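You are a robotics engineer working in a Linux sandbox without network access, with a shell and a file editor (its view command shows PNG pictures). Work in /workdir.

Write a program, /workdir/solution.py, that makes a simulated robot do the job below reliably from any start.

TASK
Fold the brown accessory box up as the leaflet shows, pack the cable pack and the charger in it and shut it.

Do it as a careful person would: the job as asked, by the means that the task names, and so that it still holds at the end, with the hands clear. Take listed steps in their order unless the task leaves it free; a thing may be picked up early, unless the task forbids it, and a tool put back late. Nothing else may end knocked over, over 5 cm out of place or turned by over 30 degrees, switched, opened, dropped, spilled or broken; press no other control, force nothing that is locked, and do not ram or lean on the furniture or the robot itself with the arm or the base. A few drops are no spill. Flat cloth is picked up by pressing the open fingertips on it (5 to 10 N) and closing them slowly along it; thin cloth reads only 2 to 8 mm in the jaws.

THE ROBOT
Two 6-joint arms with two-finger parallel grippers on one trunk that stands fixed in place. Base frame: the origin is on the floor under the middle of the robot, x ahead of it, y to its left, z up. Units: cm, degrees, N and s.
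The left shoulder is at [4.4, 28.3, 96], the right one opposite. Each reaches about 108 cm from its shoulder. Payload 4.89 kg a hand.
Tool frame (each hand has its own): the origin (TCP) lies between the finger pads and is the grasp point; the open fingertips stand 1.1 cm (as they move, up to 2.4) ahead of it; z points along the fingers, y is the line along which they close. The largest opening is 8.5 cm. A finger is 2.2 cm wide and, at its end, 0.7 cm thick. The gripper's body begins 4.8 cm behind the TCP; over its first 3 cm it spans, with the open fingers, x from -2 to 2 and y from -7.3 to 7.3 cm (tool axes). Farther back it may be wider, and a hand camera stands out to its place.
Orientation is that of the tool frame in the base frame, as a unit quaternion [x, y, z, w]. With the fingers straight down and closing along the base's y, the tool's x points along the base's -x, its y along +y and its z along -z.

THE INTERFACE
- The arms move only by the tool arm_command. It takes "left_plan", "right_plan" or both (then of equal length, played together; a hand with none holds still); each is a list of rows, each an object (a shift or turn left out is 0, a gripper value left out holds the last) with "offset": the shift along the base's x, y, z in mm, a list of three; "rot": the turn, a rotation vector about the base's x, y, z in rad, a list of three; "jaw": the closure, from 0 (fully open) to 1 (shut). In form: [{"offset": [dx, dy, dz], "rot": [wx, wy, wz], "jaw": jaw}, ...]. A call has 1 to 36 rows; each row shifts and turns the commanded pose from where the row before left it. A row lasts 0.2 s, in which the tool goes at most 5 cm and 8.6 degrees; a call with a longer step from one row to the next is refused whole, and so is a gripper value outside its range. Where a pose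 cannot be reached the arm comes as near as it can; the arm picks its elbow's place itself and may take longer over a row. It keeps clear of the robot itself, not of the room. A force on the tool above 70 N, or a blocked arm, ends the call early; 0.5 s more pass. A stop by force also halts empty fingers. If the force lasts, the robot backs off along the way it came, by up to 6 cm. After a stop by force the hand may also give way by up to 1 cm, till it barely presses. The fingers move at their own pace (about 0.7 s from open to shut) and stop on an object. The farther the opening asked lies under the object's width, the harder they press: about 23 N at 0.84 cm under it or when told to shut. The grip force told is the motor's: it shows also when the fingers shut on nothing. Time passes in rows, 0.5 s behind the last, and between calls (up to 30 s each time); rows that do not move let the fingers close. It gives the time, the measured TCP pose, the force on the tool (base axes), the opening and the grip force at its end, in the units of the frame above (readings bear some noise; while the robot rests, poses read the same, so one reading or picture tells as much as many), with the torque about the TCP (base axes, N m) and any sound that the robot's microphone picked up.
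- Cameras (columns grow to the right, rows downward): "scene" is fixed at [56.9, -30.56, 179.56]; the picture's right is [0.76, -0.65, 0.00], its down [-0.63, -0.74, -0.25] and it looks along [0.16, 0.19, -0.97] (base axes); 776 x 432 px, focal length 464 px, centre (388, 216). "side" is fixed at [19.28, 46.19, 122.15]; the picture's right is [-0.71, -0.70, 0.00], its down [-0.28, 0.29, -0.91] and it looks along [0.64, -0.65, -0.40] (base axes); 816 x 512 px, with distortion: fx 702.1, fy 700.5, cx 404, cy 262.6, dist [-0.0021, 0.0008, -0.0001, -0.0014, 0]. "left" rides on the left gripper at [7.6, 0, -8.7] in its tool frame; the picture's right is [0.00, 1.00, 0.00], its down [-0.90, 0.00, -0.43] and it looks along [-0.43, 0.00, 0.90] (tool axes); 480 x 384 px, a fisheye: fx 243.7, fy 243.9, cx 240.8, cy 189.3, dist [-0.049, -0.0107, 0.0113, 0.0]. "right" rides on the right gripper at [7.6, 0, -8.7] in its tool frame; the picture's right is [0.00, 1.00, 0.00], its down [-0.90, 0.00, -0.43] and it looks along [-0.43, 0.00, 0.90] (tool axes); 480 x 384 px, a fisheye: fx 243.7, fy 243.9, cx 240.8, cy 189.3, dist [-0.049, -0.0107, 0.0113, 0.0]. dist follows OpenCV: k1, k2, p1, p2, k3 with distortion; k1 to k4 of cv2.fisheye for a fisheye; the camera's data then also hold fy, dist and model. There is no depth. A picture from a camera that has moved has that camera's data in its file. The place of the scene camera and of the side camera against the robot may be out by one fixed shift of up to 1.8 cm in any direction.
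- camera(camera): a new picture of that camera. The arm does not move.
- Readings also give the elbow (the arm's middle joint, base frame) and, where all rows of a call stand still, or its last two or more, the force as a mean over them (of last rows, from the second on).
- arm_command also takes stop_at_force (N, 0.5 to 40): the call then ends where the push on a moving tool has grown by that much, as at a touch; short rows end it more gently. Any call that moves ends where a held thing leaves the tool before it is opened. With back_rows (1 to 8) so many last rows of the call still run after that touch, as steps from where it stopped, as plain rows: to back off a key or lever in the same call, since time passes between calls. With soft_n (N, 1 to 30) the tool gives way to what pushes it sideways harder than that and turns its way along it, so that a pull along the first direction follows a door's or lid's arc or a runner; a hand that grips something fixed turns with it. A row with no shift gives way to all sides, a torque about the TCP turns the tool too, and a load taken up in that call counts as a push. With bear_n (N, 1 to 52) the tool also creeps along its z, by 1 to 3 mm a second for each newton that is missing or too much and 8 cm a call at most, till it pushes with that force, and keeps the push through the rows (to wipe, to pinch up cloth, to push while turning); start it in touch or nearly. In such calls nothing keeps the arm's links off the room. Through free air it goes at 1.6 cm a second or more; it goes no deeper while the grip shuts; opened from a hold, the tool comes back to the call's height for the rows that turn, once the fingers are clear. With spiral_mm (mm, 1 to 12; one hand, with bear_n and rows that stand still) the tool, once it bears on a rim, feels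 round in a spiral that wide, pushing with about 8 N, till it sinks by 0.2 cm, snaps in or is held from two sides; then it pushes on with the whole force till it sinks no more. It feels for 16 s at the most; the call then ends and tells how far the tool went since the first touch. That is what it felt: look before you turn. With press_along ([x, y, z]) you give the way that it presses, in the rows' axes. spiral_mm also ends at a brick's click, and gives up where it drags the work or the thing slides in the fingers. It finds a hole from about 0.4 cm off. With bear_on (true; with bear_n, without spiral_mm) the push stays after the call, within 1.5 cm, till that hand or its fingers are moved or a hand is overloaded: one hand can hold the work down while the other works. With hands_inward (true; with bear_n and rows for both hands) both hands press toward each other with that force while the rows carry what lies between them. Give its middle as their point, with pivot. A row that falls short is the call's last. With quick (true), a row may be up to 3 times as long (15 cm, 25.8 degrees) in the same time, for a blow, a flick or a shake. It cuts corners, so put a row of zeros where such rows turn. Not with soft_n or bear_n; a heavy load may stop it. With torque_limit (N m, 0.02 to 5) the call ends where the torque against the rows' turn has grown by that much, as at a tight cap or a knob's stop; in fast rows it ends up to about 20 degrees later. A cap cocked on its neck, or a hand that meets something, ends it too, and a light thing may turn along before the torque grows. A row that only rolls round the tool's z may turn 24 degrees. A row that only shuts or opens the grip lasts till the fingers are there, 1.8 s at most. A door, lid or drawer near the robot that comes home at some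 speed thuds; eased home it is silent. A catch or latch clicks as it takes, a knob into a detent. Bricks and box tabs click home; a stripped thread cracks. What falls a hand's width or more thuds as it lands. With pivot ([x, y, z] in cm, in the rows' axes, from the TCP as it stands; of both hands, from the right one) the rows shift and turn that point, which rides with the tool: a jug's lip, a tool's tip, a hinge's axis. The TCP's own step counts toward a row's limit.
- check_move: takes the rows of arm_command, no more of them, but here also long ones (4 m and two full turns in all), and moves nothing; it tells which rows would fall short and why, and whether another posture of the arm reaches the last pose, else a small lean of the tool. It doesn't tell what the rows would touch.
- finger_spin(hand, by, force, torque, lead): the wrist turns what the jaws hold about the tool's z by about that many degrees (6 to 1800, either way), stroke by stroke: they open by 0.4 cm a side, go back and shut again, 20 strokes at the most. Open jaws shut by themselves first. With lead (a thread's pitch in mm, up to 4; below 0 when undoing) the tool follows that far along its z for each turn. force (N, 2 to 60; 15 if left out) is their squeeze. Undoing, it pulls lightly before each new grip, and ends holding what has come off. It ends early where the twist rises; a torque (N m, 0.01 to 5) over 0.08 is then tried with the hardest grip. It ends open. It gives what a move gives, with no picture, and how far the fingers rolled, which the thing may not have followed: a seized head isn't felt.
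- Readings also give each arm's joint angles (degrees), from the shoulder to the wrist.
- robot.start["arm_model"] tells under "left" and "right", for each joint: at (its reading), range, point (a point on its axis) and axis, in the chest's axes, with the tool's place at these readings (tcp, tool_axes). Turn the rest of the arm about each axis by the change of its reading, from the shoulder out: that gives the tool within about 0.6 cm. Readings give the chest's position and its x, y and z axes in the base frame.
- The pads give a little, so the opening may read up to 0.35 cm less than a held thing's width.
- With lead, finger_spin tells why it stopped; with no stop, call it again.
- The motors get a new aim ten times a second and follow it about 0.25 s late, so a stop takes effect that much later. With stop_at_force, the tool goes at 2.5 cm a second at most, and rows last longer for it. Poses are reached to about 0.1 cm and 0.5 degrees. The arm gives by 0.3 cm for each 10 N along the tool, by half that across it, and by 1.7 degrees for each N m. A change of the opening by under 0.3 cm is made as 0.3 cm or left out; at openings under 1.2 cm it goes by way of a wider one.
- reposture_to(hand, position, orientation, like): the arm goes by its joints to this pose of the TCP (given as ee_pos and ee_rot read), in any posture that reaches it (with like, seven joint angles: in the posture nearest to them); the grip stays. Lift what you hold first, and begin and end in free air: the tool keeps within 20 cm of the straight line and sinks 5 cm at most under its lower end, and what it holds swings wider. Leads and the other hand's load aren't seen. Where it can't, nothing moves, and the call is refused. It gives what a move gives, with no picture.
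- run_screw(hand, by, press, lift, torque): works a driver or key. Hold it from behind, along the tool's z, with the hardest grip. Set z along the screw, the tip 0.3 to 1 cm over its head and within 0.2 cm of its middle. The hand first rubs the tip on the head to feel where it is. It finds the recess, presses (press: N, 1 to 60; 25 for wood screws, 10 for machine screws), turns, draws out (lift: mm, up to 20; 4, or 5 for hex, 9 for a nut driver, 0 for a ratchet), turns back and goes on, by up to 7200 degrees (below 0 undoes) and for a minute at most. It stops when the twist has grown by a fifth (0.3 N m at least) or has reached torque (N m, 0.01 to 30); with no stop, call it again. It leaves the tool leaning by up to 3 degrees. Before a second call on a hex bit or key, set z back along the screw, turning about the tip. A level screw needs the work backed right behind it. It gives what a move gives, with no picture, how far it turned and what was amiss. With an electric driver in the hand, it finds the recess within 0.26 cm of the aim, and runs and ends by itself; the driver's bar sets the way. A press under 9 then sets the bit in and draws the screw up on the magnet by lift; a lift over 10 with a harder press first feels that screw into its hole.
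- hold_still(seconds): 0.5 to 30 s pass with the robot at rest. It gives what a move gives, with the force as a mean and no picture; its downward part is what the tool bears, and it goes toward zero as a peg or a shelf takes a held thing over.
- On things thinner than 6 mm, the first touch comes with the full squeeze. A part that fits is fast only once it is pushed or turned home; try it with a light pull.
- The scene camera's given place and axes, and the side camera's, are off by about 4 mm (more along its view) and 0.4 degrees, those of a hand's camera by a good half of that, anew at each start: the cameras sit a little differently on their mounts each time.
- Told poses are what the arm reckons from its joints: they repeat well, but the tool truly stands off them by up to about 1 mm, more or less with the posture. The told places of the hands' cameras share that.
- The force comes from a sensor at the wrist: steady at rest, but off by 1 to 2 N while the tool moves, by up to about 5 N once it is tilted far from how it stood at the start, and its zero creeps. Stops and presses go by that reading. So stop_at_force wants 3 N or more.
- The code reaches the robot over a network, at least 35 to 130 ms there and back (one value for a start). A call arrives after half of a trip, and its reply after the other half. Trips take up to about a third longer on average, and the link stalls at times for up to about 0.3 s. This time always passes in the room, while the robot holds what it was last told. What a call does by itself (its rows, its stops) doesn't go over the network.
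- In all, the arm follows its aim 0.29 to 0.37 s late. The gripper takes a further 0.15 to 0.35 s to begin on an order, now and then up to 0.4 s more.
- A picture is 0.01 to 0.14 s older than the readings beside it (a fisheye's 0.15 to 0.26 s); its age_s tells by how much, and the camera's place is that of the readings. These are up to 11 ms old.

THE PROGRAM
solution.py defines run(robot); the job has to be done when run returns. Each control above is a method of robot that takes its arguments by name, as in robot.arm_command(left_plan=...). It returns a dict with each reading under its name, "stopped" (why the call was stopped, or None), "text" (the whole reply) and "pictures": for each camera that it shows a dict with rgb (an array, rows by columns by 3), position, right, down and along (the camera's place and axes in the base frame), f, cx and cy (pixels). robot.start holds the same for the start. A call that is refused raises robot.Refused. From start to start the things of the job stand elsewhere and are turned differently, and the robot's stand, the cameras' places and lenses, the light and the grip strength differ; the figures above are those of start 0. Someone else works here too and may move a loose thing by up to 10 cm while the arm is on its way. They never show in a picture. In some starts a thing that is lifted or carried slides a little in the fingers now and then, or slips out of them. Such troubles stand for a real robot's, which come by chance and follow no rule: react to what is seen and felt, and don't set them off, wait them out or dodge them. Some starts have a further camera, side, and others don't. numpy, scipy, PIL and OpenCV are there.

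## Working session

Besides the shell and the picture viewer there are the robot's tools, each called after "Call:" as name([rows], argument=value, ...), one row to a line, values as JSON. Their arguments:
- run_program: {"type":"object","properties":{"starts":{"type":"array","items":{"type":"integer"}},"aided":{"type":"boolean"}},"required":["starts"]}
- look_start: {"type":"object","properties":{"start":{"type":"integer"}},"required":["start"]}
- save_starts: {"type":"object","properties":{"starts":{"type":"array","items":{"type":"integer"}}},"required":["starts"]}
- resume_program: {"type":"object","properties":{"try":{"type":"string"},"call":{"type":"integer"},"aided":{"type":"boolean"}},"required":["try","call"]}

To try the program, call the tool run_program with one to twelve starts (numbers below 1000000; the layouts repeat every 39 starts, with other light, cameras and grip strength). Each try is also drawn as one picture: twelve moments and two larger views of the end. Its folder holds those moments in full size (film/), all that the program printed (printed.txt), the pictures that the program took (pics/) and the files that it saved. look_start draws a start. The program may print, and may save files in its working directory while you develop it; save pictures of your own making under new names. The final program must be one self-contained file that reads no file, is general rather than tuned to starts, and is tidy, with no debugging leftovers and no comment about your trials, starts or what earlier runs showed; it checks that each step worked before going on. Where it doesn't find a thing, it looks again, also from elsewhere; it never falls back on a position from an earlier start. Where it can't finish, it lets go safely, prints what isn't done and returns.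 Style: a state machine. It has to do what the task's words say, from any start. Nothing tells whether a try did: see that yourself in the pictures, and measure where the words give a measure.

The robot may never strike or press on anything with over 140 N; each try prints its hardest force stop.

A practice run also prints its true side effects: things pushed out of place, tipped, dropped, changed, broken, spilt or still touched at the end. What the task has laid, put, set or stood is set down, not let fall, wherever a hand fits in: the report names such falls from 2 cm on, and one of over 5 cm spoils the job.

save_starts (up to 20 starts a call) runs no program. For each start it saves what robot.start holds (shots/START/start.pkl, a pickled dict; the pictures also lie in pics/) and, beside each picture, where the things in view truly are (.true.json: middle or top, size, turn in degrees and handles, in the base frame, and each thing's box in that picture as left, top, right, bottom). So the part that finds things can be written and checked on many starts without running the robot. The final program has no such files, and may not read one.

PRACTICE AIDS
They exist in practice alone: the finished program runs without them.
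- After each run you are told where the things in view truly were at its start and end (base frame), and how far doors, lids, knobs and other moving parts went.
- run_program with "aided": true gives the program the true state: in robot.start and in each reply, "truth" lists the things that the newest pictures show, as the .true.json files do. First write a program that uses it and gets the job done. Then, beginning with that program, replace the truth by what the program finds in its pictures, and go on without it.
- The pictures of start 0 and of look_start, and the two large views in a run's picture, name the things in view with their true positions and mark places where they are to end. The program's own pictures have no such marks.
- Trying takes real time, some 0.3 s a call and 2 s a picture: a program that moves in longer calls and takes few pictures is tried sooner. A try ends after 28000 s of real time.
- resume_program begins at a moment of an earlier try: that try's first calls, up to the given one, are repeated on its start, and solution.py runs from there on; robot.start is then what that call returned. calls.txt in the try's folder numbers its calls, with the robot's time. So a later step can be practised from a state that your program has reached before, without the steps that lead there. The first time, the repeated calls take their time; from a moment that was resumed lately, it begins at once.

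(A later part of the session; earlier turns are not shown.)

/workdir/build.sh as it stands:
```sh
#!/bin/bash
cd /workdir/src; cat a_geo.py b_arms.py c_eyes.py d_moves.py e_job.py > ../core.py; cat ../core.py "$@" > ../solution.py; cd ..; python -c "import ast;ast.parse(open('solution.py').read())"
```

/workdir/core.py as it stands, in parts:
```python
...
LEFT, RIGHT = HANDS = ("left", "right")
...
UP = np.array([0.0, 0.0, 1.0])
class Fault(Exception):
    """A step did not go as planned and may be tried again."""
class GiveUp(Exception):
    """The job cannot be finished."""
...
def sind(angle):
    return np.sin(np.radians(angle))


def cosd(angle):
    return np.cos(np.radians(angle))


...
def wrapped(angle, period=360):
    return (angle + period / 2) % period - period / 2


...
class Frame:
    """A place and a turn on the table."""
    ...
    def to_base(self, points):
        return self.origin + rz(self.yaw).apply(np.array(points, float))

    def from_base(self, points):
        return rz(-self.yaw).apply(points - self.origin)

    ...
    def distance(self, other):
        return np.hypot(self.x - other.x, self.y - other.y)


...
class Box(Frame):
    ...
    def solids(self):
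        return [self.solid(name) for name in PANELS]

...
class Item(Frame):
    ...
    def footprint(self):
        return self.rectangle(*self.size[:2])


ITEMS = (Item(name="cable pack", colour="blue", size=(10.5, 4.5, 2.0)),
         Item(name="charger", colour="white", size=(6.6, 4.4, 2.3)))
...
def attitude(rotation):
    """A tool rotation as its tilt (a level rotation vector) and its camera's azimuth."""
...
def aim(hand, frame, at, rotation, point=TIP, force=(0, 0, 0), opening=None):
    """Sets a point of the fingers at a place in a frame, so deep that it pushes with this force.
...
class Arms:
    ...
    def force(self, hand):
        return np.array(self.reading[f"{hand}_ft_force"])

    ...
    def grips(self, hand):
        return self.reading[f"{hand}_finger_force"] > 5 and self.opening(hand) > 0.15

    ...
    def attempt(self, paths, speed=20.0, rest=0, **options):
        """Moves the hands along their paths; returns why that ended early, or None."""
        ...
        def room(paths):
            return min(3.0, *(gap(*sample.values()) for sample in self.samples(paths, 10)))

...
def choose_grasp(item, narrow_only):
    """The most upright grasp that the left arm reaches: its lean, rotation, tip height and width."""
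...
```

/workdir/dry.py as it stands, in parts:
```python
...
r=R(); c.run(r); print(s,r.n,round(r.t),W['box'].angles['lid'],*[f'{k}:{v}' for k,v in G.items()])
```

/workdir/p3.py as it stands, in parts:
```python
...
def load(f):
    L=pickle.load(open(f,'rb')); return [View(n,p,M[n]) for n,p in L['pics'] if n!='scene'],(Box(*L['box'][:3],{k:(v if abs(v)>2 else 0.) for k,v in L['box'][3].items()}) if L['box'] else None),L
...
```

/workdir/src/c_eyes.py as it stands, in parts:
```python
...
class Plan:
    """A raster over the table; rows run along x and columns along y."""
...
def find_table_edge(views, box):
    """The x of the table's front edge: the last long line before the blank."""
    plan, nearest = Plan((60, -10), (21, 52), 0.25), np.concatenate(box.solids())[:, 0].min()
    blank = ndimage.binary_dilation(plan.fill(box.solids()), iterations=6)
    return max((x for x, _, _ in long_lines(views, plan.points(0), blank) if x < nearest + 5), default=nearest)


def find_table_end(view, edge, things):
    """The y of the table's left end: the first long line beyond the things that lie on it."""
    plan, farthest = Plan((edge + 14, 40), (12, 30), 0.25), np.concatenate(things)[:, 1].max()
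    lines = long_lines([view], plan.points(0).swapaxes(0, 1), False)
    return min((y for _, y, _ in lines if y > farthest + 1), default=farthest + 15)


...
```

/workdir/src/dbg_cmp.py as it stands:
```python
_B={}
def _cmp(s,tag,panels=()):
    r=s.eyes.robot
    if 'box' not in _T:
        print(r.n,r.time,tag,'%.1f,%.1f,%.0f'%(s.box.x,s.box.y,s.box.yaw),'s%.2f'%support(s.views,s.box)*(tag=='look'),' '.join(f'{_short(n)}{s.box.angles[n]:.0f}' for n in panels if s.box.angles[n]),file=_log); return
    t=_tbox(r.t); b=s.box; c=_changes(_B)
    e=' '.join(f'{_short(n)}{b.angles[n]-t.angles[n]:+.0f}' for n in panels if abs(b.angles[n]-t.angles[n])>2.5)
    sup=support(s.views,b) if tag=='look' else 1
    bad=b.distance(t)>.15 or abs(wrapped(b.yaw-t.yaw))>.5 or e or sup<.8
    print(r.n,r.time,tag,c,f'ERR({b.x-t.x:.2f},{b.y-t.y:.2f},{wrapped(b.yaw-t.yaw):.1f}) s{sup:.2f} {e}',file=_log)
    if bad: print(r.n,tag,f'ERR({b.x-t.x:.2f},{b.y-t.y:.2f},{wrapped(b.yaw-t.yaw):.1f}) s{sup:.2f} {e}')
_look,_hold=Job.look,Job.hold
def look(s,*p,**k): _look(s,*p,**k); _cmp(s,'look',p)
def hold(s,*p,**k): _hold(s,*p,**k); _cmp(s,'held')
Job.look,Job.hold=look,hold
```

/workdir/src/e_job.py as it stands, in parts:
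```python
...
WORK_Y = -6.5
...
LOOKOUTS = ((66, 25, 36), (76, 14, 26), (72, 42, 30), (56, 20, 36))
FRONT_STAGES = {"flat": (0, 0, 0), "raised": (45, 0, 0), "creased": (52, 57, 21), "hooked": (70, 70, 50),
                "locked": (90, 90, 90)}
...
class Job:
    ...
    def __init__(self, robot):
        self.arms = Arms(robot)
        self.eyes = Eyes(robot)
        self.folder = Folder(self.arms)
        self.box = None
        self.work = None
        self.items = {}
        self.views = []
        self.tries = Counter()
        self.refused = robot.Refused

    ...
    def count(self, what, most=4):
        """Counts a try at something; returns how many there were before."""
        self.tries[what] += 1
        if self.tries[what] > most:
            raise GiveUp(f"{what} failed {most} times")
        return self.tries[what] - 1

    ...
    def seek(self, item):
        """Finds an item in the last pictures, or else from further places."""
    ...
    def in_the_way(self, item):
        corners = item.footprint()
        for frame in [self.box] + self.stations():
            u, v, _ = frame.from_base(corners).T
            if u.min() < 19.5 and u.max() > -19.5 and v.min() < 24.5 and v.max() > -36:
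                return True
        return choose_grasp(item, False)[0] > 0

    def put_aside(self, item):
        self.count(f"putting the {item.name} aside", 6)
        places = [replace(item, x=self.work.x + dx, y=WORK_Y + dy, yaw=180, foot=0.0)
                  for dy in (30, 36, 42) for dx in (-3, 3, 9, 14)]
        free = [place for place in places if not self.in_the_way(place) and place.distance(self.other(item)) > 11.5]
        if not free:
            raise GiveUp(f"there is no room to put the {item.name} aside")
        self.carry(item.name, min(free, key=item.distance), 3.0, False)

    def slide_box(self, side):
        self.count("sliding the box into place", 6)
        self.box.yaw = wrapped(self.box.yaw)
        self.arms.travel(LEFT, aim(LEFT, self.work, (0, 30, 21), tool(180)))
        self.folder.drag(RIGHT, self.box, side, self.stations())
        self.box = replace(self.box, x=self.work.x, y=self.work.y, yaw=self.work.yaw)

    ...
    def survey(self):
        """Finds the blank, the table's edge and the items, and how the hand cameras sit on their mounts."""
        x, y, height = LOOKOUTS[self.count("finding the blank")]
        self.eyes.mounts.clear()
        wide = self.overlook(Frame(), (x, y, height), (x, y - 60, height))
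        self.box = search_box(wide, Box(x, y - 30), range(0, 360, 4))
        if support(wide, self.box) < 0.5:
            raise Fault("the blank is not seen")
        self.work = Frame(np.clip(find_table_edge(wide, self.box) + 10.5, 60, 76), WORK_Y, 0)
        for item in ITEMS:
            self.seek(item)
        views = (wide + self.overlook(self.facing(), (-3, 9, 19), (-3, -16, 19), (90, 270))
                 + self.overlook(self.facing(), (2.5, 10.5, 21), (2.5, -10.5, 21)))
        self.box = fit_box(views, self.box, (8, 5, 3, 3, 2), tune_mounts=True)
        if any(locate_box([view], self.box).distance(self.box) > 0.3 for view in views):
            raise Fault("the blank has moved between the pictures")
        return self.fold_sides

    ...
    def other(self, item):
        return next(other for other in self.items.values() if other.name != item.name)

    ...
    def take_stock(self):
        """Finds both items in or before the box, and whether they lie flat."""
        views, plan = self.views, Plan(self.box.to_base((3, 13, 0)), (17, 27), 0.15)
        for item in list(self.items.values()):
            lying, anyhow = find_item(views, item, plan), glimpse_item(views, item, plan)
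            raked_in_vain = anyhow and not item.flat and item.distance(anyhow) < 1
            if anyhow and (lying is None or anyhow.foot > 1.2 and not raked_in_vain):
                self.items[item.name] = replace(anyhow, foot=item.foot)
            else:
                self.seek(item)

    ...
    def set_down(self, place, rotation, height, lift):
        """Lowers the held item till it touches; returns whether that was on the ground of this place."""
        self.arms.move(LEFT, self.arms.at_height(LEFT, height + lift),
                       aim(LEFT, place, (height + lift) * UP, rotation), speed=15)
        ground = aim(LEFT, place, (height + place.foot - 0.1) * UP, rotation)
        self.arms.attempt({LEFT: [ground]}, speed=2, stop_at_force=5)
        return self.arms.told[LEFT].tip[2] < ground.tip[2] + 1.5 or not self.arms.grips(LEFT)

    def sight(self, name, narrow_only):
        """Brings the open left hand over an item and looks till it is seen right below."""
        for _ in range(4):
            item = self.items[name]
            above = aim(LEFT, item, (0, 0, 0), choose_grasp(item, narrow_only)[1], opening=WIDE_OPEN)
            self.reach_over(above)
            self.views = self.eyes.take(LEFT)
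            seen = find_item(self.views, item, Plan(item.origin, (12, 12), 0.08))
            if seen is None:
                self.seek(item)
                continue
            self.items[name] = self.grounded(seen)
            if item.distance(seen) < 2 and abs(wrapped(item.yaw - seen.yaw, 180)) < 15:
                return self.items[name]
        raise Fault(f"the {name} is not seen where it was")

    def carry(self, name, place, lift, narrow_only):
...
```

```bash
cd /workdir && python - <<'E'
p='src/e_job.py'; s=open(p).read()
a=s.index('    def put_aside('); b=s.index('    def slide_box(')
s=s[:a]+'''    def put_aside(self, item):
        """Puts an item on a free place left of the blank, or else moves the other one to make room."""
        self.count(f"putting the {item.name} aside", 6)
        for thing in (item, self.other(item)):
            for dx, dy in ASIDE:
                place = replace(thing, x=self.work.x + dx, y=WORK_Y + dy, yaw=180, foot=0.0)
                if (place.y < self.table_end - 4.5 and place.distance(self.other(thing)) > 11.5
                        and not self.in_the_way(place)):
                    self.carry(thing.name, place, 3.0, False)
                    return
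        raise GiveUp(f"there is no room to put the {item.name} aside")

'''+s[b:]
s=s.replace('''FRONT_STAGES =''','''ASIDE = [(dx, dy) for dy in (30, 36, 42) for dx in (-3, 9, 3, 14)]
FRONT_STAGES =''')
s=s.replace('''        self.work = None
''','''        self.work = None
        self.table_end = None
''')
s=s.replace('''        self.work = Frame(np.clip(find_table_edge(wide, self.box) + 10.5, 60, 76), WORK_Y, 0)
        for item in ITEMS:
            self.seek(item)
''','''        for item in ITEMS:
            self.seek(item)
        edge = find_table_edge(wide, self.box)
        self.work = Frame(np.clip(edge + 10.5, 60, 76), WORK_Y, 0)
        self.table_end = find_table_end(wide[0], edge, self.box.solids() + [item.footprint() for item in self.items.values()])
''')
s=s.replace('''        ground = aim(LEFT, place, (height + place.foot - 0.1) * UP, rotation)
        self.arms.attempt({LEFT: [ground]}, speed=2, stop_at_force=5)
        return self.arms.told[LEFT].tip[2] < ground.tip[2] + 1.5 or not self.arms.grips(LEFT)
''','''        ground, load = aim(LEFT, place, (height + place.foot - 0.5) * UP, rotation), self.arms.force(LEFT)[2]
        touched = self.arms.attempt({LEFT: [ground]}, speed=2, stop_at_force=4) or self.arms.force(LEFT)[2] > load + 2
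        return touched and self.arms.told[LEFT].tip[2] < ground.tip[2] + 1.9 or not self.arms.grips(LEFT)
''')
s=s.replace('''Plan(self.box.to_base((3, 13, 0)), (17, 27), 0.15)''','''Plan(self.box.to_base((0, 8, 0)), (17, 22), 0.15)''')
a=s.index('            raked_in_vain ='); b=s.index('                self.items[item.name] = replace(anyhow')
s=s[:a]+'''            at_wall = anyhow and abs(self.box.from_base(anyhow.origin)[1] - 7.8) < 7
            raked_in_vain = at_wall and not item.flat and item.distance(anyhow) < 1
            if at_wall and (lying is None or anyhow.foot > 1.2 and not raked_in_vain):
'''+s[b:]
open(p,'w').write(s)
E
sed -n 25,52p dry.py
```

```text
    b=W['box']; T=[dict(name='brown accessory box',centre=[round(b.x,1),round(b.y,1),74.1],yaw=round(b.yaw),tilt=0)]
    if hasattr(c,'_N'):
        T+=[dict(name=k,now=b.angles[n],pivot=b.to_base(folded(PANELS[n].parent,[*PANELS[n].hinge,.15],b.angles))) for k,n in c._N.items()]
    return T+[dict(name=i.name,centre=[round(W[i.name].x,1),round(W[i.name].y,1),75],yaw=round(W[i.name].yaw-90),tilt=0,foot_top_z=[74,76]) for i in ITEMS]
class R:
    class Refused(Exception): pass
    start=st; r=dict(st); t=0; n=0
    def arm_command(s,stop_at_force=None,**k):
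        s.r=dict(s.r,text='',stopped=None); s.n+=1
        for h,rows in k.items():
            h=h[:-5]; assert len(rows)<=36
            for row in rows:
                assert np.linalg.norm(row['offset'])<=50 and np.degrees(np.linalg.norm(row['rot']))<=8.6,row
                s.r[h+'_ee_pos']=np.array(s.r[h+'_ee_pos'])+np.array(row['offset'])/10
                s.r[h+'_ee_rot']=(Rotation.from_rotvec(row['rot'])*Rotation.from_quat(s.r[h+'_ee_rot'])).as_quat()
                Rr=Rotation.from_quat(s.r[h+'_ee_rot']); D=arm_joints(h,s.r[h+'_ee_pos']+Rr.apply(TIP),Rr)[1]
                if D>81: print('stretch',h,s.n,round(D,1),s.r[h+'_ee_pos'].round(1))
                if 'jaw' in row:
                    w=8.5*(1-row['jaw']); on=3.5<w<4 or 5.8<w<6; s.r[h+'_grip_width']=max(w,.9)+.6*on; s.r[h+'_finger_force']=20*on
            s.r[h+'_ft_force']=[0,0,30]
        s.t+=len(rows)*.2+.6; s.r['time_s']=round(s.t); return s.r
    def hold_still(s,seconds): s.t+=seconds+.6; return s.r
    def camera(s,camera):
        pic=dict(st['pictures'][camera])
        if camera in HANDS:
            Rr=Rotation.from_quat(s.r[camera+'_ee_rot'])
            pic.update(position=s.r[camera+'_ee_pos']+Rr.apply([7.6,0,-8.7]),right=Rr.apply([0,1,0]),down=Rr.apply([-.9026,0,-.4306]),along=Rr.apply([-.4306,0,.9026]))
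        return {'pictures':{camera:render(pic)},'truth':truth() if len(sys.argv)<3 else None}
```

```bash
cd /workdir && python - <<'E'
p='src/e_job.py'; s=open(p).read()
a=s.index('        ground, load = aim('); b=s.index('    def sight(')
s=s[:a]+'''        ground, load = aim(LEFT, place, (height + place.foot - 0.5) * UP, rotation), self.arms.force(LEFT)[2]
        for _ in range(2):
            stop = self.arms.attempt({LEFT: [ground]}, speed=2, stop_at_force=5)
            if not self.arms.grips(LEFT):
                raise Fault(f"the {place.name} has slipped out of the fingers")
            if self.arms.told[LEFT].tip[2] < ground.tip[2] + 1.9:
                return bool(stop) or self.arms.force(LEFT)[2] > load + 2
        return False

'''+s[b:]
open(p,'w').write(s)
s=open('dry.py').read()
s=s.replace("s.r[h+'_ft_force']=[0,0,30]","s.r[h+'_ft_force']=[0,0,30+5*(stop_at_force==5)]")
open('dry.py','w').write(s)
E
./build.sh dbg_truth.py dbg_cmp.py; for s in 6 1; do OMP_NUM_THREADS=1 python dry.py $s x 2>&1 | tail -3 & done; wait
```

```text
Stopped, as there is no room to put the charger aside. Not done: folding the sides, folding the ears, folding the front wall, folding the lid's wings and flap, packing the cable pack and the charger, shutting the box.
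6 5 12 0.0
1 209 569 93 fold_sides/crease:-0.0 crease/let_back:-1.1 fold_front/crease_front:1.3 fold_front/roll_front:2.8 step/fold_front/roll_front/close:1.3 roll_front/grip:2.7 fold_front/press_tabs/travel:2.5 step/fold_front/press_tabs:2.4 fold_wings/crease:-1.1 look/look/overlook/travel_both:2.8
```

```bash
cd /workdir && sed -i 's/default=farthest + 15)/default=np.inf)/' src/c_eyes.py && ./build.sh dbg_truth.py dbg_cmp.py; nproc; cat > p10.py <<'E'
import json,glob,core as c
from core import *
rng=np.random.default_rng(0)
# only the aside logic, over all layouts, with the short table and random disturbances
class J(Job):
    def __init__(s): s.tries=Counter(); s.items={}; s.n=0
    def carry(s,name,place,lift,narrow):
        it=s.items[name]; _,rot,h,w=choose_grasp(it,narrow); az=attitude(rot)[2]
        place=replace(place,yaw=170+wrapped(place.yaw+az-170,180)-az); s.items[name]=place; s.n+=1
for k in range(39):
    T={}
    for f in glob.glob(f'shots/{k}/pics/*.true.json'):
        d=json.load(open(f)); d=d if isinstance(d,list) else next(v for v in d.values() if isinstance(v,list))
        T.update({x['name']:x for x in d})
    if not all(n in T for n in('cable pack','charger','brown accessory box')): print(k,'unseen'); continue
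    b=T['brown accessory box']; out=[]
    for r in range(12):
        j=J(); j.box=Box(*b['centre'][:2],wrapped(b['yaw']-180)); j.work=Frame(np.clip(j.box.x-8,60,74),WORK_Y,0)
        j.table_end=max(34.5,j.box.y+52)
        for it in ITEMS: t=T[it.name]; j.items[it.name]=replace(it,x=t['centre'][0],y=t['centre'][1],yaw=t['yaw']+90)
        if r:
            it=j.items[ITEMS[r%2].name]; a=rng.uniform(0,360); it.x+=8*cosd(a); it.y+=8*sind(a)
        try:
            while True:
                B=[i for i in j.items.values() if j.in_the_way(i)]
                if not B: break
                j.put_aside(max(B,key=lambda i:i.y))
            out.append(str(j.n))
        except Exception as e: out.append('R' if 'reach' in str(e) else 'X')
    print(k,''.join(out),end='; ')
E
python p10.py
```

```text
2
0 221222222222; 1 112120211110; 2 222212222212; 3 222222222222; 4 212121221221; 5 222222222222; 6 222222222222; 7 111111121212; 8 222222222222; 9 222222222222; 10 121212111211; 11 222222221222; 12 112011211121; 13 212222222112; 14 212222212122; 15 211222221122; 16 112121112111; 17 222222212222; 18 222212122212; 19 111111112111; 20 221222221212; 21 222212222222; 22 111111202011; 23 111110111010; 24 211211122222; 25 2R222R222222; 26 102110111021; 27 2222R2222222; 28 221122221211; 29 2221R1212221; 30 222221222122; 31 112121112111; 32 112111101111; 33 212221212212; 34 212211221212; 35 221222222221; 36 011000101010; 37 111121212111; 38 222222222222; 
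```

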